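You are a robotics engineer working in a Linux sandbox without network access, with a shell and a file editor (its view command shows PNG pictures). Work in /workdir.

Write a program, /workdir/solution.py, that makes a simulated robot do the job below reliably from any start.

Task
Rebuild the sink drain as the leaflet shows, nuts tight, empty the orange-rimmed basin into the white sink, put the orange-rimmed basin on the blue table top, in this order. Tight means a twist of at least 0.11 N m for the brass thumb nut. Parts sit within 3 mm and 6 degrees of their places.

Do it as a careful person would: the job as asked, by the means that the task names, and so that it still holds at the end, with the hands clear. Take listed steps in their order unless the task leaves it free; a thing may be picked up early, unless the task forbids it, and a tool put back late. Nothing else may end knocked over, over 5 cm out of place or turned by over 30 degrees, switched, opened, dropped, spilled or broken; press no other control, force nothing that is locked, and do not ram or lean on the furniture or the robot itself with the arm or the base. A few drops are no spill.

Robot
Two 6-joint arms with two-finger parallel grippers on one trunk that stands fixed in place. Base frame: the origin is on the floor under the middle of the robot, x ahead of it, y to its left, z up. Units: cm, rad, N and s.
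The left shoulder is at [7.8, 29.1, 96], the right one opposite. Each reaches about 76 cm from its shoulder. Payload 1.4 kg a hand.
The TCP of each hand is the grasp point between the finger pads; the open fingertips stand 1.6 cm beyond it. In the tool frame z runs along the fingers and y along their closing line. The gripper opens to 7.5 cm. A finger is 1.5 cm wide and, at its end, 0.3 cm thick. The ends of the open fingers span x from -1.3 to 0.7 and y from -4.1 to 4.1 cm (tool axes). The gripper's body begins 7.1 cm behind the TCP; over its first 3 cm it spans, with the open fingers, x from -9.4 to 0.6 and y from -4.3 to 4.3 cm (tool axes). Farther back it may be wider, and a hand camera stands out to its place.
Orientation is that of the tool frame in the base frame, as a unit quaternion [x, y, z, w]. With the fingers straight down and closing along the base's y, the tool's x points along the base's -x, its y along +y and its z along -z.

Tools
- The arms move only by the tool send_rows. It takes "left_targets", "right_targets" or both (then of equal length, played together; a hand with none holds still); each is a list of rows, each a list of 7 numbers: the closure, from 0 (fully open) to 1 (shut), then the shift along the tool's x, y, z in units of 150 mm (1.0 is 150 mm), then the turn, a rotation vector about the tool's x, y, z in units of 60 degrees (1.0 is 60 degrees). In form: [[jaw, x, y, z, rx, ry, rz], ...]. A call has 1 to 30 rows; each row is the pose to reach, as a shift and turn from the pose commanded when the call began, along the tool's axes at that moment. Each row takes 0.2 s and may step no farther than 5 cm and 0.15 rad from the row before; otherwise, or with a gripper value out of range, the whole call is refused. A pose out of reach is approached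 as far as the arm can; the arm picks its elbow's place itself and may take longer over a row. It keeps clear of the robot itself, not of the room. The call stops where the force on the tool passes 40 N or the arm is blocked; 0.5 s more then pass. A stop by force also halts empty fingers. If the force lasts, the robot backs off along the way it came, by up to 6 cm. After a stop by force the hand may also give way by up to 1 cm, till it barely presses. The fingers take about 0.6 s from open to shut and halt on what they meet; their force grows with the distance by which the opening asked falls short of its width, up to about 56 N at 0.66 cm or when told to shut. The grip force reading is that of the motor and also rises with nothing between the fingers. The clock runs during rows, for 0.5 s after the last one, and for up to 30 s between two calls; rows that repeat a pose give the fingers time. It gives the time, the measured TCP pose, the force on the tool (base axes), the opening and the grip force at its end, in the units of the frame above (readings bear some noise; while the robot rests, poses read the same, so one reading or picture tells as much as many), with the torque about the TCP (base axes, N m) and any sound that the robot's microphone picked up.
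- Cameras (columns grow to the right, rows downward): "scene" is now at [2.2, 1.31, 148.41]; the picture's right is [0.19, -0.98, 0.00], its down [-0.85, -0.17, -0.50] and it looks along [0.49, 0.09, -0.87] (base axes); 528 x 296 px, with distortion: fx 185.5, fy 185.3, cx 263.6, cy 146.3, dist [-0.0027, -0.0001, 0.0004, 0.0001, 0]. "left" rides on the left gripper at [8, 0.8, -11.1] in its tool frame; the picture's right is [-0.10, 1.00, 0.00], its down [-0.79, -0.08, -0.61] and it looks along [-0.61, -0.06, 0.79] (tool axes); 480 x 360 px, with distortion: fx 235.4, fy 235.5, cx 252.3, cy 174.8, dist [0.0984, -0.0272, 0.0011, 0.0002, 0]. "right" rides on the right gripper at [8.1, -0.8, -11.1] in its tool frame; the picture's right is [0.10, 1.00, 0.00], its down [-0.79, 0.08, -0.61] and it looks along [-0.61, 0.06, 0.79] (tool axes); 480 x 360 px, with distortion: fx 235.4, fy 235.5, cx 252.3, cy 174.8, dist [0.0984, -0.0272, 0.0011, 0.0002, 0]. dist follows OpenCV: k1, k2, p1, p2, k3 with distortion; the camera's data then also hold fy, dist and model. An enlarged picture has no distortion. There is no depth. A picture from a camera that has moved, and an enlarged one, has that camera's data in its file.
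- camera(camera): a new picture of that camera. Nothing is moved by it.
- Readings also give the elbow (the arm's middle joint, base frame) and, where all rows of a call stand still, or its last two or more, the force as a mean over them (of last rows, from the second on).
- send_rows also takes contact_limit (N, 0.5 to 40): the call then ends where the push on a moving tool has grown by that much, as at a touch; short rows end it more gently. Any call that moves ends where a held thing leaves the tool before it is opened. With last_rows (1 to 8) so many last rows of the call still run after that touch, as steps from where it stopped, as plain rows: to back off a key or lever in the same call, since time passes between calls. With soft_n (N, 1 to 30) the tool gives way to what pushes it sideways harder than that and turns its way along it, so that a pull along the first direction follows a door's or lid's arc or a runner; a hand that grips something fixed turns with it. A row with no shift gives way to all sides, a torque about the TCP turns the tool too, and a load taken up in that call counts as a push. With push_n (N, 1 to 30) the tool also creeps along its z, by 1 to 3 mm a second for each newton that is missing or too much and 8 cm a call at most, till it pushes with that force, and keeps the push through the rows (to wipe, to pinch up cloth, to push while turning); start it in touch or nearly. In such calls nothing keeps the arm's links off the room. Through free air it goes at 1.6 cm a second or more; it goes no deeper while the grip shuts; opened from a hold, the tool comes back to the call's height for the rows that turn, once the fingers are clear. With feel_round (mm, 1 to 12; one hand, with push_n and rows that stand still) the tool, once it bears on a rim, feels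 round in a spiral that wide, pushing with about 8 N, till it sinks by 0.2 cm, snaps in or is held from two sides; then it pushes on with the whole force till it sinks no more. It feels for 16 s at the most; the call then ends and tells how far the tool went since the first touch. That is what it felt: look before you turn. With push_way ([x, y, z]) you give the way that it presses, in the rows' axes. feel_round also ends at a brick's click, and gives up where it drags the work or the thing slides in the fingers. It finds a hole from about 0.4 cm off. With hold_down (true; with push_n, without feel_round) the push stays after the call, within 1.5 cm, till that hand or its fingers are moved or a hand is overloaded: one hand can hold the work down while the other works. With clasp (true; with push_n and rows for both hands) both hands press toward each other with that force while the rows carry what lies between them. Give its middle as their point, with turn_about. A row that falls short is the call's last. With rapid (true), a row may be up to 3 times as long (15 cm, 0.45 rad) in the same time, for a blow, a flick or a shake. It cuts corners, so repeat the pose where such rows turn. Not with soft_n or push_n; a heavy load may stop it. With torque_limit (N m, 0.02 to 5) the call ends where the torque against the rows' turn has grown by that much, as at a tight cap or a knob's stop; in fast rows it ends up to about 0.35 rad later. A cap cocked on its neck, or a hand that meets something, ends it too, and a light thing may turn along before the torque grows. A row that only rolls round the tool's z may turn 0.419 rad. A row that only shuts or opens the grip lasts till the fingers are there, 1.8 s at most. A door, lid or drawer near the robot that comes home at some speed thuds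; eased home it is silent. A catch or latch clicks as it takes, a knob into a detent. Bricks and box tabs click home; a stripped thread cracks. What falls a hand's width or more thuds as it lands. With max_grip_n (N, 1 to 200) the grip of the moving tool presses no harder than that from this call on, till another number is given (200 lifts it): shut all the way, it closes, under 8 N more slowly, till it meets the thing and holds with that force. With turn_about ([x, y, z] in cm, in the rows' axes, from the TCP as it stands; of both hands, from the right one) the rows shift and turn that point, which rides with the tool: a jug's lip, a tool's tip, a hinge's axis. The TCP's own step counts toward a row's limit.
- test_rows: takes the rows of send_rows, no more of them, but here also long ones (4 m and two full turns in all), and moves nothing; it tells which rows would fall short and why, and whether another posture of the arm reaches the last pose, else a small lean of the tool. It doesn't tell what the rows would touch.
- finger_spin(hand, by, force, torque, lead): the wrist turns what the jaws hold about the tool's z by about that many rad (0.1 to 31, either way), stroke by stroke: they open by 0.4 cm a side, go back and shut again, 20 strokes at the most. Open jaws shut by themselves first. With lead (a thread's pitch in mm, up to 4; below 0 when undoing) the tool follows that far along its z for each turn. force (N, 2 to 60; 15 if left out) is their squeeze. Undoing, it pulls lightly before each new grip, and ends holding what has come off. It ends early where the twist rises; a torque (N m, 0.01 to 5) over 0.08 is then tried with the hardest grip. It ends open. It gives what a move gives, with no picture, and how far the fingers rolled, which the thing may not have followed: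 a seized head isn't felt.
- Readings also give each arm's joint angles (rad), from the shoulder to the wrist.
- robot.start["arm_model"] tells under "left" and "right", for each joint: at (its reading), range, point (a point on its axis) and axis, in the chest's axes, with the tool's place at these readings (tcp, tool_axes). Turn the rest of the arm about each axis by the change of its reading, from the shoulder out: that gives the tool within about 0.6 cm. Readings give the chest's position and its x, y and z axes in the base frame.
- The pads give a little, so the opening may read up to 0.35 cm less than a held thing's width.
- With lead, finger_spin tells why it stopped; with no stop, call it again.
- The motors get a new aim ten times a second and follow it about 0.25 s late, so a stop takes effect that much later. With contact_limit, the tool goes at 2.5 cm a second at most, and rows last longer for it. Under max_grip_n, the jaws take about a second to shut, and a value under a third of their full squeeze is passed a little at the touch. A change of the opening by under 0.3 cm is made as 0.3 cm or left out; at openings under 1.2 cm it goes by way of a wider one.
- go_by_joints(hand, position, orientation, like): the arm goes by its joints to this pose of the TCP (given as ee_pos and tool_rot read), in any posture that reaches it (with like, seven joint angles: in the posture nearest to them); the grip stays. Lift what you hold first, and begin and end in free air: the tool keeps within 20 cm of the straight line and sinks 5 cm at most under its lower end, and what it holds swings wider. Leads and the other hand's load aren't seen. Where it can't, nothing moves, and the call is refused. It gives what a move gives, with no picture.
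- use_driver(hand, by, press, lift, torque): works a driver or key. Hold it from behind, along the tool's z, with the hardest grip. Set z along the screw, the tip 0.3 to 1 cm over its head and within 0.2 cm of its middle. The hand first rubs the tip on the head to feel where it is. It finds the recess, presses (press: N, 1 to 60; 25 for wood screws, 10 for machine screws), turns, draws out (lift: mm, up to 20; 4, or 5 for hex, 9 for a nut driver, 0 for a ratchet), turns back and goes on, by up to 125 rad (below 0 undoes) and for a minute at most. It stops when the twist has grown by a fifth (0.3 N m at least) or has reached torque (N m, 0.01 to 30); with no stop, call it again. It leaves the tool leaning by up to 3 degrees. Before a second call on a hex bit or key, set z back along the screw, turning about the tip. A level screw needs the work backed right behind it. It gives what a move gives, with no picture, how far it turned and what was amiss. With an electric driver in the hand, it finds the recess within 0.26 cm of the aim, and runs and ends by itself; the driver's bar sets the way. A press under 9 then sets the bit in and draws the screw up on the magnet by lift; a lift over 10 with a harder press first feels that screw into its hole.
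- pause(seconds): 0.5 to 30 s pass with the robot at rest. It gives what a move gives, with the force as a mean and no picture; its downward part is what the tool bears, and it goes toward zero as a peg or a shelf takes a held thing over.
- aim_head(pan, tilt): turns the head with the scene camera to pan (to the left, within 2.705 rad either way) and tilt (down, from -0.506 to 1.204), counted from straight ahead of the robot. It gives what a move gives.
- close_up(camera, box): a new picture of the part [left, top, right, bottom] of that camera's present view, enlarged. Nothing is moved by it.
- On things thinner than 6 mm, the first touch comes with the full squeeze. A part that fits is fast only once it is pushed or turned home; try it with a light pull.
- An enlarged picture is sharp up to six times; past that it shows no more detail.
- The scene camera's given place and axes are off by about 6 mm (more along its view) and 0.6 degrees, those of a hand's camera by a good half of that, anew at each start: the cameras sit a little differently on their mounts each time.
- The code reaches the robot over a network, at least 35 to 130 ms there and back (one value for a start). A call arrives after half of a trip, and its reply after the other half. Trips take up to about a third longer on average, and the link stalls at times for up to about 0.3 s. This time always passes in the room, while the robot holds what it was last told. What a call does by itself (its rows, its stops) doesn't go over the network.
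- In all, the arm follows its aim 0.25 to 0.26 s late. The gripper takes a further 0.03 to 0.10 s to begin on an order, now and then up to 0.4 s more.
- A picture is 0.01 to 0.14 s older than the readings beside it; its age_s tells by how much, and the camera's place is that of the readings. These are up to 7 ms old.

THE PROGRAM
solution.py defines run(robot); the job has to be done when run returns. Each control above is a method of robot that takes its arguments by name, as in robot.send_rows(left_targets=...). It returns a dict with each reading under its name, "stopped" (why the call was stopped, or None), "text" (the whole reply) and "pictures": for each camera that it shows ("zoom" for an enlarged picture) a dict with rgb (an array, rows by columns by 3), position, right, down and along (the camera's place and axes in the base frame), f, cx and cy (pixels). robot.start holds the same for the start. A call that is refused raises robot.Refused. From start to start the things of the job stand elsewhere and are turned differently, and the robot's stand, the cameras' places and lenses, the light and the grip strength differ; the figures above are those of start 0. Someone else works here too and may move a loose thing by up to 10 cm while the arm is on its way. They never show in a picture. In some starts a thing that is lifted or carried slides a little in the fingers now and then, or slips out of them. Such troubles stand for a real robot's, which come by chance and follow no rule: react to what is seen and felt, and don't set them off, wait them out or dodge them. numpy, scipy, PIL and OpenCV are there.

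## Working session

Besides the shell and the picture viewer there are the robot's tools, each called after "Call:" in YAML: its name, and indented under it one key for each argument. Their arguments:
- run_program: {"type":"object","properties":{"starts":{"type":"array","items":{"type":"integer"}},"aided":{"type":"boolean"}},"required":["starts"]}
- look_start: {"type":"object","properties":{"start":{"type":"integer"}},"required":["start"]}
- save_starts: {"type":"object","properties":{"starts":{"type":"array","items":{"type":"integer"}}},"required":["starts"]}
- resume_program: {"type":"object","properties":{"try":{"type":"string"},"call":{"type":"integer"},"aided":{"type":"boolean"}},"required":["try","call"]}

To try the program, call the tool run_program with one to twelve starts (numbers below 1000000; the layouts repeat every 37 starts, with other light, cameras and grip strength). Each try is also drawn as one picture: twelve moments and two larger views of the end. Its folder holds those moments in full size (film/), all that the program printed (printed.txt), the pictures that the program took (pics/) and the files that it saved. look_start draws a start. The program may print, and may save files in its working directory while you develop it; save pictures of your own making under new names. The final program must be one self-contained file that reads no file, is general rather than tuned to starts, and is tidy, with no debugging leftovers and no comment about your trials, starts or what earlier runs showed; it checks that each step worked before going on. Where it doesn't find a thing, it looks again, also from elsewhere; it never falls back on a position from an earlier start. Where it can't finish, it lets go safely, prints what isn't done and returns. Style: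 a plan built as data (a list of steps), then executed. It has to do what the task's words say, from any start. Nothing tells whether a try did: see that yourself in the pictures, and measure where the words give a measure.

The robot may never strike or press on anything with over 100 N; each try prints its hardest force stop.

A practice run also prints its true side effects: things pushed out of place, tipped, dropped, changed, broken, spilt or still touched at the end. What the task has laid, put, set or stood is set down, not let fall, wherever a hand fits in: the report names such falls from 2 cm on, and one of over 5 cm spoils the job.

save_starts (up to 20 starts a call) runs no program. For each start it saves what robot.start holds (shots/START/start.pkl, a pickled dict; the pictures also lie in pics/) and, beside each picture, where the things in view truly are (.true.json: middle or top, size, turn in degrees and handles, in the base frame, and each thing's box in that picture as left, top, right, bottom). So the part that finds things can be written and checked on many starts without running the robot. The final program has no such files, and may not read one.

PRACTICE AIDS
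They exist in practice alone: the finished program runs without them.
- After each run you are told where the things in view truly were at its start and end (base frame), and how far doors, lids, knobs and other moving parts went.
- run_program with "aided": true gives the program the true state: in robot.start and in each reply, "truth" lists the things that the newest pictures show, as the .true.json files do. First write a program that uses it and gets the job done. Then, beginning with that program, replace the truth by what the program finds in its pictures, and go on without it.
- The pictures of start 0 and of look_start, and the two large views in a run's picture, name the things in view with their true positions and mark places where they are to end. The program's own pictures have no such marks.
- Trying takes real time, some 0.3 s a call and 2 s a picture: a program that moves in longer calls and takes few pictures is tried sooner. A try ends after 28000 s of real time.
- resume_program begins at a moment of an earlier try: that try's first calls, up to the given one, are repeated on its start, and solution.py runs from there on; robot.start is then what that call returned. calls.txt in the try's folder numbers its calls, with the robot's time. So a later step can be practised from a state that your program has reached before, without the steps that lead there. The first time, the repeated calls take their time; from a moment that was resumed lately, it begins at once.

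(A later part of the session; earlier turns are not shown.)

```bash
cd /workdir; ls dev dev/src; wc -l dev/src/*.py
```

```text
dev:
a1.py
a2.py
a3.py
a4.py
a5.py
a6.py
a7.py
ana.py
b1.py
b2.py
b3.py
b4.py
b5.py
b6.py
b7.py
b8.py
b9.py
build.sh
c1.py
cases16.pkl
cm.py
d1.py
d2.py
d3.py
d4.py
d5.py
d6.py
dbg.py
e1.py
e10.py
e11.py
e2.py
e3.py
e4.py
e5.py
e6.py
e7.py
e8.py
e9.py
f1.py
f2.pkl
f2.py
f3.pkl
f3.py
f4.py
fake.py
fr.py
g1.py
g10.py
g11.py
g12.py
g13.py
g14.py
g15.py
g16.py
g17.py
g18.py
g19.py
g2.py
g20.py
g21.py
g22.py
g23.py
g3.py
g4.py
g5.py
g6.py
g7.py
g8.py
g9.py
h1.pkl
h1.py
h2.py
h3.py
h4.py
i1.pkl
i1.py
i2.py
i3.py
i4.py
i5.py
i6.py
i7.py
i7.txt
j1.py
j2.py
j3.py
j4.py
j5.py
j6.py
j7.py
j8.py
k1.py
k2.py
k3.py
k4.py
k5.py
k6.py
kin.py
lib0.py
lib1.py
mk.sh
mm.py
mont.py
off.py
prog.py
pud.py
pud2.py
q.py
res.py
rz.py
s1.py
s2.py
s3.py
s4.py
s5.py
s6.py
s7.py
s8.py
sol_v56.py
src
src_old1
src_old2
src_old3
src_old4
src_old5
src_old6
src_old7
src_old8
src_old9
src_v56
src_v59
st_basin.py
st_x.py
sx.py
t1.py
t10.py
t11.py
t12.py
t13.py
t2.py
t20.py
t3.py
t4.py
t5.py
t6.py
t7.py
t8.py
t9.py
t_drag.py
t_tip.py
t_tip2.py
th.py
tidy1.py
unused.py
vis0.py
vis1.py
wrap.py

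dev/src:
a_base.py
b_vision.py
c_hand.py
d_site.py
e_parts.py
f_basin.py
g_plan.py
   356 dev/src/a_base.py
   426 dev/src/b_vision.py
   231 dev/src/c_hand.py
   303 dev/src/d_site.py
   802 dev/src/e_parts.py
   259 dev/src/f_basin.py
    50 dev/src/g_plan.py
  2427 total
```

```bash
cd /workdir; for s in 128 130; do echo == $s; grep -n -i "stroke" runs/065_start$s/lines.txt | head -80; done
```

```text
== 128
486:[330 469s p79] < best_stroke  [46.7  -1.73 66.7 ] = (L 0.30 (0.74 0.64 0.54 0.44 0.34 0.24))  nut[50.8 26.8 74.7] y-169.0 t0 nut2[46.9 -1.1 68. ] y128.0 t0
495:[343 505s p80] stroke True heading -2.06 gap 1.62 grip 24 T [-0.02, 0.03, 0.04] F [-1.  1. -0.] z 67.60 nut[50.8 26.8 74.7] y-169.0 t0 nut2[46.9 -1.1 67.9] y-28.0 t0
497:[346 519s p80] stroke True heading -2.06 gap 1.69 grip 25 T [-0.03, -0.08, 0.07] F [-6.  3. -0.] z 67.41 nut[50.8 26.8 74.7] y-169.0 t0 nut2[46.9 -1.1 67.9] y173.0 t0
499:[349 533s p80] stroke True heading -2.06 gap 1.62 grip 25 T [-0.05, -0.05, 0.02] F [ 2. -2. -0.] z 67.42 nut[50.8 26.8 74.7] y-169.0 t0 nut2[46.9 -1.1 67.9] y18.0 t0
501:[352 547s p80] stroke True heading -2.06 gap 1.69 grip 26 T [0.12, 0.0, 0.07] F [-5.  3.  1.] z 67.71 nut[50.8 26.8 74.7] y-169.0 t0 nut2[46.9 -1.1 67.8] y-143.0 t0
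503:[355 562s p80] stroke True heading -2.06 gap 1.60 grip 25 T [0.06, 0.05, 0.03] F [ 4. -3. -1.] z 67.68 nut[50.8 26.8 74.7] y-169.0 t0 nut2[46.9 -1.1 67.8] y62.0 t0
505:[358 576s p80] stroke True heading -2.06 gap 1.69 grip 25 T [0.05, 0.04, 0.07] F [ 4. -2.  0.] z 67.62 nut[50.8 26.8 74.7] y-169.0 t0 nut2[46.9 -1.1 67.8] y-99.0 t0
507:[361 591s p80] stroke True heading -2.06 gap 1.60 grip 24 T [0.05, 0.11, 0.03] F [-2.  1.  0.] z 67.51 nut[50.8 26.8 74.7] y-169.0 t0 nut2[46.9 -1.1 67.7] y106.0 t0
509:[364 606s p80] stroke True heading -2.06 gap 1.69 grip 24 T [0.12, 0.16, 0.08] F [ 2. -2.  0.] z 67.32 nut[50.8 26.8 74.7] y-169.0 t0 nut2[46.9 -1.1 67.7] y-56.0 t0
511:[367 621s p80] stroke True heading -2.06 gap 1.62 grip 23 T [0.0, -0.01, 0.04] F [0. 0. 0.] z 67.43 nut[50.8 26.8 74.7] y-169.0 t0 nut2[46.9 -1.1 67.7] y152.0 t0
514:[370 632s p80] stroke False heading 0.26 gap 1.69 grip 26 T [0.03, 0.03, 0.02] F [-1. -0.  1.] z 67.32 nut[50.8 26.8 74.7] y-169.0 t0 nut2[46.9 -1.1 67.7] y126.0 t0
517:[373 637s p80] stroke False heading 0.20 gap 1.60 grip 25 T [0.05, 0.1, -0.01] F [ 1. -0.  0.] z 67.35 nut[50.8 26.8 74.7] y-169.0 t0 nut2[46.9 -1.1 67.6] y104.0 t0
569:[404 678s p88] < best_stroke  [46.7  -9.53 66.7 ] = (R 0.30 (1.87 1.77 1.67 1.57 1.47 1.37))  nut[46.9 -8.9 68. ] y151.0 t0 nut2[46.9 -1.1 67.6] y104.0 t0
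578:[417 711s p89] stroke True heading -0.93 gap 1.60 grip 25 T [-0.01, -0.08, 0.05] F [-2. -2. -0.] z 67.73 nut[46.9 -8.9 67.9] y-8.0 t0 nut2[46.9 -1.1 67.6] y104.0 t0
580:[420 726s p89] stroke True heading -0.92 gap 1.69 grip 25 T [-0.13, 0.17, 0.04] F [-1.  0.  0.] z 67.79 nut[46.9 -8.9 67.9] y-169.0 t0 nut2[46.9 -1.1 67.6] y104.0 t0
582:[423 740s p89] stroke True heading -0.93 gap 1.62 grip 24 T [-0.03, -0.01, 0.06] F [-1. -1. -0.] z 67.59 nut[46.9 -8.9 67.9] y36.0 t0 nut2[46.9 -1.1 67.6] y104.0 t0
584:[426 755s p89] stroke True heading -0.92 gap 1.69 grip 25 T [-0.04, 0.15, 0.06] F [-1. -0.  1.] z 67.70 nut[46.9 -8.9 67.8] y-126.0 t0 nut2[46.9 -1.1 67.6] y104.0 t0
586:[429 769s p89] stroke True heading -0.93 gap 1.62 grip 23 T [0.07, -0.06, 0.0] F [-1. -1.  0.] z 67.63 nut[46.9 -8.9 67.8] y81.0 t0 nut2[46.9 -1.1 67.6] y104.0 t0
588:[432 784s p89] stroke True heading -0.93 gap 1.69 grip 26 T [0.0, -0.02, 0.04] F [-2. -2.  2.] z 67.58 nut[46.9 -8.9 67.8] y-81.0 t0 nut2[46.9 -1.1 67.6] y104.0 t0
590:[435 798s p89] stroke True heading -0.93 gap 1.62 grip 23 T [0.12, -0.03, 0.04] F [-2. -1.  0.] z 67.38 nut[46.9 -8.9 67.7] y126.0 t0 nut2[46.9 -1.1 67.6] y104.0 t0
592:[438 813s p89] stroke True heading -0.93 gap 1.69 grip 25 T [-0.08, 0.16, 0.01] F [-0. -0.  1.] z 67.45 nut[46.9 -8.9 67.7] y-36.0 t0 nut2[46.9 -1.1 67.6] y104.0 t0
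594:[441 827s p89] stroke True heading -0.93 gap 1.62 grip 23 T [-0.17, 0.14, 0.05] F [-2. -1.  1.] z 67.51 nut[46.9 -8.9 67.7] y171.0 t0 nut2[46.9 -1.1 67.6] y104.0 t0
596:[444 842s p89] stroke True heading -0.92 gap 1.69 grip 25 T [-0.11, 0.1, 0.04] F [-1.  0. -1.] z 67.59 nut[46.9 -8.9 67.6] y10.0 t0 nut2[46.9 -1.1 67.6] y104.0 t0
598:[447 856s p89] stroke True heading -0.93 gap 1.62 grip 24 T [-0.04, 0.06, 0.05] F [-2. -1.  1.] z 67.39 nut[46.9 -8.9 67.6] y-144.0 t0 nut2[46.9 -1.1 67.6] y104.0 t0
600:[450 871s p89] stroke True heading -0.92 gap 1.69 grip 25 T [-0.06, 0.15, 0.04] F [ 0.  1. -0.] z 67.41 nut[46.9 -8.9 67.6] y53.0 t0 nut2[46.9 -1.1 67.6] y104.0 t0
602:[453 886s p89] stroke True heading -0.93 gap 1.62 grip 23 T [-0.01, 0.04, 0.04] F [ 0. -0. -0.] z 67.43 nut[46.9 -8.9 67.5] y-99.0 t0 nut2[46.9 -1.1 67.6] y104.0 t0
605:[456 902s p89] stroke False heading -0.80 gap 1.58 grip 24 T [0.01, -0.02, -0.06] F [1. 0. 1.] z 67.40 nut[46.9 -8.9 67.5] y133.0 t0 nut2[46.9 -1.1 67.6] y104.0 t0
608:[459 913s p89] stroke False heading 1.53 gap 1.60 grip 23 T [0.05, 0.11, -0.03] F [-1. -1.  0.] z 67.33 nut[46.9 -8.9 67.5] y132.0 t0 nut2[46.9 -1.1 67.6] y104.0 t0
== 130
463:[304 430s p77] < best_stroke  [42.08 -7.06 66.7 ] = (L 0.30 (0.60 0.50 0.40 0.30 0.20 0.10))  nut[29.7 40.8 74.7] y-169.0 t0 nut2[41.9 -6.1 68. ] y22.0 t0
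472:[314 449s p78] stroke True heading -2.20 gap 1.61 grip 25 T [0.14, 0.21, 0.03] F [ 4. -4. -1.] z 67.45 nut[29.7 40.8 74.7] y-169.0 t0 nut2[41.9 -6.1 67.9] y-127.0 t0
474:[317 464s p78] stroke True heading -2.19 gap 1.71 grip 22 T [-0.06, 0.02, -0.03] F [-4.  3. -1.] z 67.46 nut[29.7 40.8 74.7] y-169.0 t0 nut2[41.9 -6.1 67.9] y70.0 t0
476:[320 478s p78] stroke True heading -2.19 gap 1.61 grip 27 T [-0.07, -0.04, 0.05] F [-3.  2.  0.] z 67.63 nut[29.7 40.8 74.7] y-169.0 t0 nut2[41.9 -6.1 67.9] y-81.0 t0
478:[323 493s p78] stroke True heading -2.19 gap 1.69 grip 28 T [0.04, 0.0, 0.03] F [-6.  3. -0.] z 67.55 nut[29.7 40.8 74.7] y-169.0 t0 nut2[41.9 -6.1 67.8] y117.0 t0
480:[326 508s p78] stroke True heading -2.19 gap 1.61 grip 27 T [-0.06, -0.08, 0.05] F [-4.  3.  1.] z 67.51 nut[29.7 40.8 74.7] y-169.0 t0 nut2[41.9 -6.1 67.8] y-36.0 t0
482:[329 522s p78] stroke True heading -2.19 gap 1.71 grip 27 T [0.08, 0.02, 0.01] F [-4.  3. -0.] z 67.41 nut[29.7 40.8 74.7] y-169.0 t0 nut2[41.9 -6.1 67.8] y163.0 t0
484:[332 537s p78] stroke True heading -2.20 gap 1.62 grip 22 T [0.01, 0.0, 0.04] F [ 2. -2.  0.] z 67.38 nut[29.7 40.8 74.7] y-169.0 t0 nut2[41.9 -6.1 67.7] y9.0 t0
486:[335 552s p78] stroke True heading -2.19 gap 1.69 grip 28 T [-0.04, 0.03, 0.03] F [-3.  3. -0.] z 67.32 nut[29.7 40.8 74.7] y-169.0 t0 nut2[41.9 -6.1 67.7] y-153.0 t0
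488:[338 567s p78] stroke True heading -2.20 gap 1.61 grip 26 T [-0.08, -0.04, 0.04] F [-4.  3.  0.] z 67.30 nut[29.7 40.8 74.7] y-169.0 t0 nut2[41.9 -6.1 67.7] y54.0 t0
490:[341 581s p78] stroke True heading -2.19 gap 1.69 grip 28 T [-0.01, 0.0, 0.03] F [-5.  3.  0.] z 67.40 nut[29.7 40.8 74.7] y-169.0 t0 nut2[41.9 -6.1 67.6] y-109.0 t0
493:[344 591s p78] stroke False heading 0.18 gap 1.61 grip 27 T [0.16, 0.1, 0.0] F [-0.  1.  0.] z 67.37 nut[29.7 40.8 74.7] y-169.0 t0 nut2[41.9 -6.1 67.6] y-126.0 t0
496:[347 596s p78] stroke False heading 0.22 gap 1.71 grip 22 T [0.15, 0.1, -0.01] F [-1.  2.  0.] z 67.37 nut[29.7 40.8 74.7] y-169.0 t0 nut2[41.9 -6.1 67.6] y-139.0 t0
548:[379 638s p86] < best_stroke  [ 42.08 -14.86  66.7 ] = (R 0.30 (1.80 1.70 1.60 1.50 1.40 1.30))  nut[ 41.9 -13.9  68. ] y87.0 t0 nut2[41.9 -6.1 67.6] y-140.0 t0
557:[391 669s p87] stroke True heading -1.00 gap 1.59 grip 25 T [-0.12, 0.08, 0.03] F [-1. -1. -0.] z 67.84 nut[ 41.9 -13.9  67.9] y-59.0 t0 nut2[41.9 -6.1 67.6] y-140.0 t0
559:[394 684s p87] stroke True heading -1.00 gap 1.68 grip 28 T [-0.03, 0.0, 0.02] F [-1. -0.  0.] z 67.77 nut[ 41.9 -13.9  67.9] y137.0 t0 nut2[41.9 -6.1 67.6] y-140.0 t0
561:[397 698s p87] stroke True heading -1.00 gap 1.61 grip 26 T [-0.08, 0.15, 0.04] F [ 0. -0.  1.] z 67.71 nut[ 41.9 -13.9  67.9] y-13.0 t0 nut2[41.9 -6.1 67.6] y-140.0 t0
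563:[400 713s p87] stroke True heading -0.99 gap 1.71 grip 22 T [0.04, -0.01, -0.01] F [-0. -1. -0.] z 67.72 nut[ 41.9 -13.9  67.8] y-175.0 t0 nut2[41.9 -6.1 67.6] y-140.0 t0
565:[403 728s p87] stroke True heading -1.00 gap 1.59 grip 27 T [0.02, -0.02, 0.05] F [-1. -2. -0.] z 67.63 nut[ 41.9 -13.9  67.8] y31.0 t0 nut2[41.9 -6.1 67.6] y-140.0 t0
567:[406 743s p87] stroke True heading -0.99 gap 1.69 grip 22 T [0.03, 0.01, 0.02] F [ 0. -0. -0.] z 67.61 nut[ 41.9 -13.9  67.8] y-131.0 t0 nut2[41.9 -6.1 67.6] y-140.0 t0
569:[409 757s p87] stroke True heading -1.00 gap 1.59 grip 27 T [0.02, 0.04, 0.05] F [ 0.  0. -0.] z 67.59 nut[ 41.9 -13.9  67.7] y76.0 t0 nut2[41.9 -6.1 67.6] y-140.0 t0
571:[412 772s p87] stroke True heading -1.00 gap 1.68 grip 21 T [-0.03, 0.03, 0.05] F [-1. -1.  0.] z 67.53 nut[ 41.9 -13.9  67.7] y-89.0 t0 nut2[41.9 -6.1 67.6] y-140.0 t0
573:[415 786s p87] stroke True heading -1.00 gap 1.59 grip 25 T [0.02, 0.03, -0.01] F [-0.  0.  0.] z 67.53 nut[ 41.9 -13.9  67.7] y121.0 t0 nut2[41.9 -6.1 67.6] y-140.0 t0
575:[418 800s p87] stroke True heading -1.00 gap 1.69 grip 22 T [0.02, -0.01, 0.02] F [-3. -2.  1.] z 67.45 nut[ 41.9 -13.9  67.6] y-42.0 t0 nut2[41.9 -6.1 67.6] y-140.0 t0
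577:[421 815s p87] stroke True heading -1.00 gap 1.59 grip 25 T [0.1, 0.07, 0.02] F [-0. -1.  0.] z 67.42 nut[ 41.9 -13.9  67.6] y166.0 t0 nut2[41.9 -6.1 67.6] y-140.0 t0
579:[424 830s p87] stroke True heading -1.00 gap 1.66 grip 28 T [-0.03, 0.14, 0.02] F [-1. -2.  1.] z 67.40 nut[ 41.9 -13.9  67.6] y-1.0 t0 nut2[41.9 -6.1 67.6] y-140.0 t0
581:[427 846s p87] stroke True heading -1.00 gap 1.59 grip 24 T [-0.09, -0.04, 0.04] F [ 0. -1.  0.] z 67.34 nut[ 41.9 -13.9  67.5] y-148.0 t0 nut2[41.9 -6.1 67.6] y-140.0 t0
583:[430 862s p87] stroke True heading -0.99 gap 1.59 grip 24 T [-0.01, 0.06, 0.07] F [ 0.  0. -0.] z 67.40 nut[ 41.9 -13.9  67.5] y76.0 t0 nut2[41.9 -6.1 67.6] y-140.0 t0
586:[433 873s p87] stroke False heading 1.20 gap 1.59 grip 24 T [-0.02, 0.02, -0.01] F [1. 0. 0.] z 67.33 nut[ 41.9 -13.9  67.5] y69.0 t0 nut2[41.9 -6.1 67.6] y-140.0 t0
589:[436 880s p87] stroke False heading 0.97 gap 1.59 grip 23 T [0.02, -0.12, -0.03] F [-3.  0.  0.] z 67.28 nut[ 41.9 -13.9  67.5] y58.0 t0 nut2[41.9 -6.1 67.6] y-140.0 t0
```

```bash
cd /workdir; grep -n "def run_down" -B60 -A75 dev/src/e_parts.py
```

```text
701-        hand.creep(on_top(drain + spot, heading, aside, max(height - 0.22, -0.6)), gain=(0.3, 0.3, 0.0))
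702-    hand.lag += 0.6 * (free_lag - hand.lag)     # the press bends the arm outward, and it springs back
703-    for lift in (0.3, 0.9):
704-        hand.creep(on_top(drain + spot, heading, end, height + lift), gain=(0.3, 0.3, 0.0))
705-    site.rise(hand, FLOOR_Z + 4.0)
706-
707-
708-def nudge_in(site, kind, off):
709-    """Draw a part that hangs on the bore's mouth toward the middle, by its high side."""
710-    part = PARTS[kind]
711-    high = unit((off.p - part.radius * off.axis) * [1, 1, 0])
712-    spot = off.with_yaw(0.0)((part.radius - 0.7) * high + part.height * UP) + part.seat * UP
713-    rub(site, kind, spot, 0.3 * high, -0.6 * high)
714-
715-
716-def roll_ball(site, off):
717-    """Roll the ball to the cup's middle under the fingers' ends, which must go twice as far."""
718-    way = -unit(off)
719-    rub(site, "ball", (PARTS["ball"].seat + 2 * BALL_RADIUS) * UP,
720-        -way * min(norm(off), 0.55), way * min(max(norm(off), 2 * norm(off) - 0.55), 0.6))
721-
722-
723-def centre_ball(site, offset):
724-    """The ball rolls about in the cup as it lands: see where it lies, and roll it to the middle."""
725-    for tries_left in range(8, -1, -1):
726-        off = look_into_drain(site, "ball", offset)
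727-        if not is_seated("ball", off):
728-            raise Trouble("the ball is not seen in the cup")
729-        if norm(off.p) < np.interp(tries_left, (0, 5), (0.27, 0.15)):
730-            return
731-        if tries_left:
732-            roll_ball(site, off.p)
733-    print("The ball lies in the cup, but %.0f mm off its middle." % (10 * norm(off.p)))
734-
735-
736-# ------------------------------------------------------------------ tightening a nut
737-
738-PITCH = 0.08
739-NUT_GRIP = 26.0         # N; the fingers then slip on the nut long before its thread can strip
740-NUT_TORQUE = 0.2        # N m
741-
742-
743-def best_stroke(site, foot):
744-    """The hand, lean and headings of the widest clockwise stroke about a stud."""
745-    best = (0.0,)
746-    for hand in site.hands.values():
747-        for lean in (0.3, 0.22, 0.38, 0.14, 0.46):
748-            run = []
749-            for heading in hand.bearing(foot) + np.arange(1.4, -1.41, -0.1):
750-                pose = grip_pose("nut", heading, lean).shifted(foot)
751-                free = hand.room(pose) > 0.08 and site.clearance(pose, 3.2) > 1.2
752-                run = run + [heading] if free else []
753-                merit = 0.1 * len(run) - 2 * abs(lean - 0.3) + 0.3 * (hand.name == "left")
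754-                if len(run) > 5 and merit > best[0]:
755-                    best = (merit, hand, lean, run)
756-    if len(best) == 1:
757-        raise Trouble("no hand can turn the nut")
758-    return best[1:]
759-
760-
761:def run_down(hand, pose_at, headings):
762-    """Turn the nut between the fingers, stroke by stroke, till it twice resists the given torque."""
763-    turned, stops = 0.0, 0
764-    while stops < 2:
765-        if turned > 2 * np.pi * 10:
766-            raise Trouble("the nut does not get tight")
767-        poses = [pose_at(heading, -min(0.5, PITCH * turned / (2 * np.pi))) for heading in headings]
768-        hand.ask_gap(PARTS["nut"].free_gap)
769-        back = [pose for pose, heading in zip(poses, headings) if heading > heading_of(hand.goal)][::-1]
770-        hand.follow([hand.goal] + (back or poses[:1]), 12.0)
771-        hand.creep(poses[0])
772-        hand.ask_gap(0.0)
773-        whole = hand.follow(poses, 12.0, max_grip_n=NUT_GRIP, torque_limit=NUT_TORQUE)
774-        if not 1.3 < hand.gap < 2.0:
775-            raise Trouble("the nut is not between the fingers")
776-        turned += headings[0] - heading_of(hand.pose())
777-        stops = 0 if whole else stops + 1
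778-
779-
780-def tighten(site, offset):
781-    """Bring a hand down over the nut on a stud, and turn it tight."""
782-    part, drain = PARTS["nut"], site.drain
783-    hand, lean, headings = best_stroke(site, drain + offset - 0.3 * UP)
784-    middle = headings[len(headings) // 2]
785-
786-    def pose_at(heading, height, slant=0.0):
787-        foot = drain + offset + UP * (part.seat + height) + slant * across(hand, drain)
788-        return grip_pose("nut", heading, lean).shifted(foot)
789-
790-    hand.ask_gap(part.free_gap)
791-    site.travel(hand, pose_at(middle, 3.4, 0.8))
792-    for height, slant in ((2.5, 0.5), (1.8, 0.25), (1.2, 0.1), (0.6, 0.0), (0.0, 0.0)):
793-        miss = hand.creep(pose_at(middle, height, slant))
794-        if height == 1.8:
795-            drain = sight_drain(site, hand, hand.look(drum(drain, 6.0, 1.5)), drain)
796-    try:
797-        if miss[2] < -0.6:
798-            raise Trouble("the fingers did not get down to the nut")
799-        run_down(hand, pose_at, headings)
800-    finally:
801-        hand.set_gap(part.free_gap, max_grip_n=200)
802-        site.rise(hand, FLOOR_Z + 6.0)
```

```bash
cd /workdir; sed -n 484,530p runs/065_start128/lines.txt | cut -c1-260; grep -n -i "nut\|thread\|screw\|torque" runs/065_start128/*.txt | grep -v lines.txt | head -30; ls runs/065_start128
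```

```text
      fit#120 p79 nut at [46.74 -1.65 67.5 ] d [0.02 0.02 0.16] tilt [-0.2  0.1] sup 0.96 seen 1.00 err 0.00
[330 469s p79] < sight_in_drain  R nut [0.  3.9 0. ] = P[0.02 0.02 0.16] t0.00  nut[50.8 26.8 74.7] y-169.0 t0 nut2[46.9 -1.1 68. ] y128.0 t0
[330 469s p79] < best_stroke  [46.7  -1.73 66.7 ] = (L 0.30 (0.74 0.64 0.54 0.44 0.34 0.24))  nut[50.8 26.8 74.7] y-169.0 t0 nut2[46.9 -1.1 68. ] y128.0 t0
[335 489s p79] creep l tip [47.19 -1.26 70.75] miss [-0.1  -0.14 -0.35] F [-1.  0.  0.] gap 3.28  nut[50.8 26.8 74.7] y-169.0 t0 nut2[46.9 -1.1 68. ] y128.0 t0
[336 490s p79] creep l tip [46.96 -1.55 69.92] miss [-0.04 -0.04 -0.22] F [0. 0. 0.] gap 3.28  nut[50.8 26.8 74.7] y-169.0 t0 nut2[46.9 -1.1 68. ] y128.0 t0
      fit#121 p80 flange at [46.6  -5.68 66.97] d [-0.1  -0.05 -0.03] tilt [-0.1  0.1] sup 0.87 seen 0.86 err 0.00
[337 490s p80] < sight_drain  L p80 [46.7  -5.63 67.  ] = [46.6  -5.68 66.97]  nut[50.8 26.8 74.7] y-169.0 t0 nut2[46.9 -1.1 68. ] y128.0 t0
[338 491s p80] creep l tip [46.71 -1.79 69.13] miss [ 0.01  0.04 -0.06] F [-2.  0.  1.] gap 3.28  nut[50.8 26.8 74.7] y-169.0 t0 nut2[46.9 -1.1 68. ] y128.0 t0
[339 492s p80] creep l tip [46.71 -1.78 68.56] miss [-0.06 -0.05 -0.09] F [-1.  2.  1.] gap 3.28  nut[50.8 26.8 74.7] y-169.0 t0 nut2[46.9 -1.1 68. ] y128.0 t0
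[340 493s p80] creep l tip [46.65 -1.76 67.83] miss [ 0.01 -0.07  0.04] F [ 0. -1. -1.] gap 3.28  nut[50.8 26.8 74.7] y-169.0 t0 nut2[46.9 -1.1 68. ] y128.0 t0
[342 497s p80] creep l tip [46.65 -1.81 67.79] miss [0.   0.07 0.08] F [-2.  0.  1.] gap 3.28  nut[50.8 26.8 74.7] y-169.0 t0 nut2[46.9 -1.1 68. ] y128.0 t0
[343 505s p80] stroke True heading -2.06 gap 1.62 grip 24 T [-0.02, 0.03, 0.04] F [-1.  1. -0.] z 67.60 nut[50.8 26.8 74.7] y-169.0 t0 nut2[46.9 -1.1 67.9] y-28.0 t0
[345 512s p80] creep l tip [46.59 -1.72 67.62] miss [ 0.06 -0.01  0.22] F [0. 0. 0.] gap 3.22  nut[50.8 26.8 74.7] y-169.0 t0 nut2[46.9 -1.1 67.9] y-28.0 t0
[346 519s p80] stroke True heading -2.06 gap 1.69 grip 25 T [-0.03, -0.08, 0.07] F [-6.  3. -0.] z 67.41 nut[50.8 26.8 74.7] y-169.0 t0 nut2[46.9 -1.1 67.9] y173.0 t0
[348 526s p80] creep l tip [46.59 -1.66 67.6 ] miss [ 0.06 -0.07  0.2 ] F [ 1. -0.  0.] gap 3.20  nut[50.8 26.8 74.7] y-169.0 t0 nut2[46.9 -1.1 67.9] y173.0 t0
[349 533s p80] stroke True heading -2.06 gap 1.62 grip 25 T [-0.05, -0.05, 0.02] F [ 2. -2. -0.] z 67.42 nut[50.8 26.8 74.7] y-169.0 t0 nut2[46.9 -1.1 67.9] y18.0 t0
[351 540s p80] creep l tip [46.7  -1.88 67.84] miss [-0.05  0.14 -0.08] F [-1.  1.  0.] gap 3.22  nut[50.8 26.8 74.7] y-169.0 t0 nut2[46.9 -1.1 67.9] y18.0 t0
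[352 547s p80] stroke True heading -2.06 gap 1.69 grip 26 T [0.12, 0.0, 0.07] F [-5.  3.  1.] z 67.71 nut[50.8 26.8 74.7] y-169.0 t0 nut2[46.9 -1.1 67.8] y-143.0 t0
[354 554s p80] creep l tip [46.59 -1.74 67.79] miss [ 0.06  0.01 -0.06] F [-0.  1.  0.] gap 3.20  nut[50.8 26.8 74.7] y-169.0 t0 nut2[46.9 -1.1 67.8] y-143.0 t0
[355 562s p80] stroke True heading -2.06 gap 1.60 grip 25 T [0.06, 0.05, 0.03] F [ 4. -3. -1.] z 67.68 nut[50.8 26.8 74.7] y-169.0 t0 nut2[46.9 -1.1 67.8] y62.0 t0
[357 569s p80] creep l tip [46.67 -1.69 67.78] miss [-0.02 -0.04 -0.08] F [-1.  0.  0.] gap 3.20  nut[50.8 26.8 74.7] y-169.0 t0 nut2[46.9 -1.1 67.8] y62.0 t0
[358 576s p80] stroke True heading -2.06 gap 1.69 grip 25 T [0.05, 0.04, 0.07] F [ 4. -2.  0.] z 67.62 nut[50.8 26.8 74.7] y-169.0 t0 nut2[46.9 -1.1 67.8] y-99.0 t0
[360 584s p80] creep l tip [46.66 -1.76 67.75] miss [-0.01  0.02 -0.1 ] F [-2.  1.  1.] gap 3.19  nut[50.8 26.8 74.7] y-169.0 t0 nut2[46.9 -1.1 67.8] y-99.0 t0
[361 591s p80] stroke True heading -2.06 gap 1.60 grip 24 T [0.05, 0.11, 0.03] F [-2.  1.  0.] z 67.51 nut[50.8 26.8 74.7] y-169.0 t0 nut2[46.9 -1.1 67.7] y106.0 t0
[363 599s p80] creep l tip [46.71 -1.75 67.6 ] miss [-0.05  0.01  0.02] F [-1. -1.  1.] gap 3.20  nut[50.8 26.8 74.7] y-169.0 t0 nut2[46.9 -1.1 67.7] y106.0 t0
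[364 606s p80] stroke True heading -2.06 gap 1.69 grip 24 T [0.12, 0.16, 0.08] F [ 2. -2.  0.] z 67.32 nut[50.8 26.8 74.7] y-169.0 t0 nut2[46.9 -1.1 67.7] y-56.0 t0
[366 614s p80] creep l tip [46.7  -1.71 67.62] miss [-0.05 -0.02 -0.03] F [-0.  1. -0.] gap 3.19  nut[50.8 26.8 74.7] y-169.0 t0 nut2[46.9 -1.1 67.7] y-56.0 t0
[367 621s p80] stroke True heading -2.06 gap 1.62 grip 23 T [0.0, -0.01, 0.04] F [0. 0. 0.] z 67.43 nut[50.8 26.8 74.7] y-169.0 t0 nut2[46.9 -1.1 67.7] y152.0 t0
[369 628s p80] creep l tip [46.67 -1.73 67.56] miss [-0.02 -0.01 -0.01] F [-1.  0. -0.] gap 3.22  nut[50.8 26.8 74.7] y-169.0 t0 nut2[46.9 -1.1 67.7] y152.0 t0
[370 632s p80]   >> send_rows stopped in row 8 (left hand): the torque grew by the amount asked; the commanded pose is now the measured one
[370 632s p80] stroke False heading 0.26 gap 1.69 grip 26 T [0.03, 0.03, 0.02] F [-1. -0.  1.] z 67.32 nut[50.8 26.8 74.7] y-169.0 t0 nut2[46.9 -1.1 67.7] y126.0 t0
[372 634s p80] creep l tip [46.85 -1.84 67.84] miss [-0.19  0.11 -0.29] F [-1.  1.  0.] gap 3.20  nut[50.8 26.8 74.7] y-169.0 t0 nut2[46.9 -1.1 67.7] y126.0 t0
[373 637s p80]   >> send_rows stopped in row 8 (left hand): the torque grew by the amount asked; the commanded pose is now the measured one
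[373 637s p80] stroke False heading 0.20 gap 1.60 grip 25 T [0.05, 0.1, -0.01] F [ 1. -0.  0.] z 67.35 nut[50.8 26.8 74.7] y-169.0 t0 nut2[46.9 -1.1 67.6] y104.0 t0
[374 638s p80] set_gap l 3.20 -> 3.20 0N nut[50.8 26.8 74.7] y-169.0 t0 nut2[46.9 -1.1 67.6] y104.0 t0
[375 640s p80] CHECK 10 call 375
[375 640s p80] ===== put on the second nut and tighten it
      fit#122 p81 basin at [ 47.82 -46.63  75.01] d [-0.44  0.57  1.01] tilt [0.1 0.4] sup 0.96 seen 1.00 err 0.00
      fit#123 p81 basin at [ 47.8  -46.6   75.04] d [-0.03  0.03  0.03] tilt [0.1 0.3] sup 0.96 seen 1.00 err 0.00
[379 647s p82] survey nut[50.8 26.4] basin [ 47.8 -46.6  74. ] nut[50.8 26.8 74.7] y-169.0 t0 nut2[46.9 -1.1 67.6] y104.0 t0
[379 647s p82] > take  nut 0 [46.7  -9.53 67.  ]
[379 647s p82] < best_hand  nut P[50.75 26.4  74.  ] t0.00 [46.7  -9.53 67.  ] = (L (0.04 -0.08 0.40))  nut[50.8 26.8 74.7] y-169.0 t0 nut2[46.9 -1.1 67.6] y104.0 t0
      fit#124 p83 nut at [50.02 26.56 74.05] d [ 0.03 -0.    0.05] tilt [-0.  -1.1] sup 0.87 seen 1.00 err 0.00
[381 654s p83] < sight_part  L nut P[50.75 26.4  74.  ] t0.00 1.00 = P[50.02 26.56 74.05] t0.02  nut[50.8 26.8 74.7] y-169.0 t0 nut2[46.9 -1.1 67.6] y104.0 t0
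[382 656s p83] creep l tip [50.21 27.24 77.77] miss [-0.   -0.09 -0.12] F [ 0. -0.  1.] gap 3.20  nut[50.8 26.8 74.7] y-169.0 t0 nut2[46.9 -1.1 67.6] y104.0 t0
[383 657s p83] creep l tip [50.27 26.9  77.06] miss [-0.08 -0.   -0.21] F [-0. -0.  1.] gap 3.20  nut[50.8 26.8 74.7] y-169.0 t0 nut2[46.9 -1.1 67.6] y104.0 t0
[384 658s p83] creep l tip [50.16 26.71 76.25] miss [ 0.01 -0.01  0.  ] F [-0.  1.  2.] gap 3.20  nut[50.8 26.8 74.7] y-169.0 t0 nut2[46.9 -1.1 67.6] y104.0 t0
calls.txt
film
film.png
lines.txt
log.pkl
pics
printed.txt
solution.py
```

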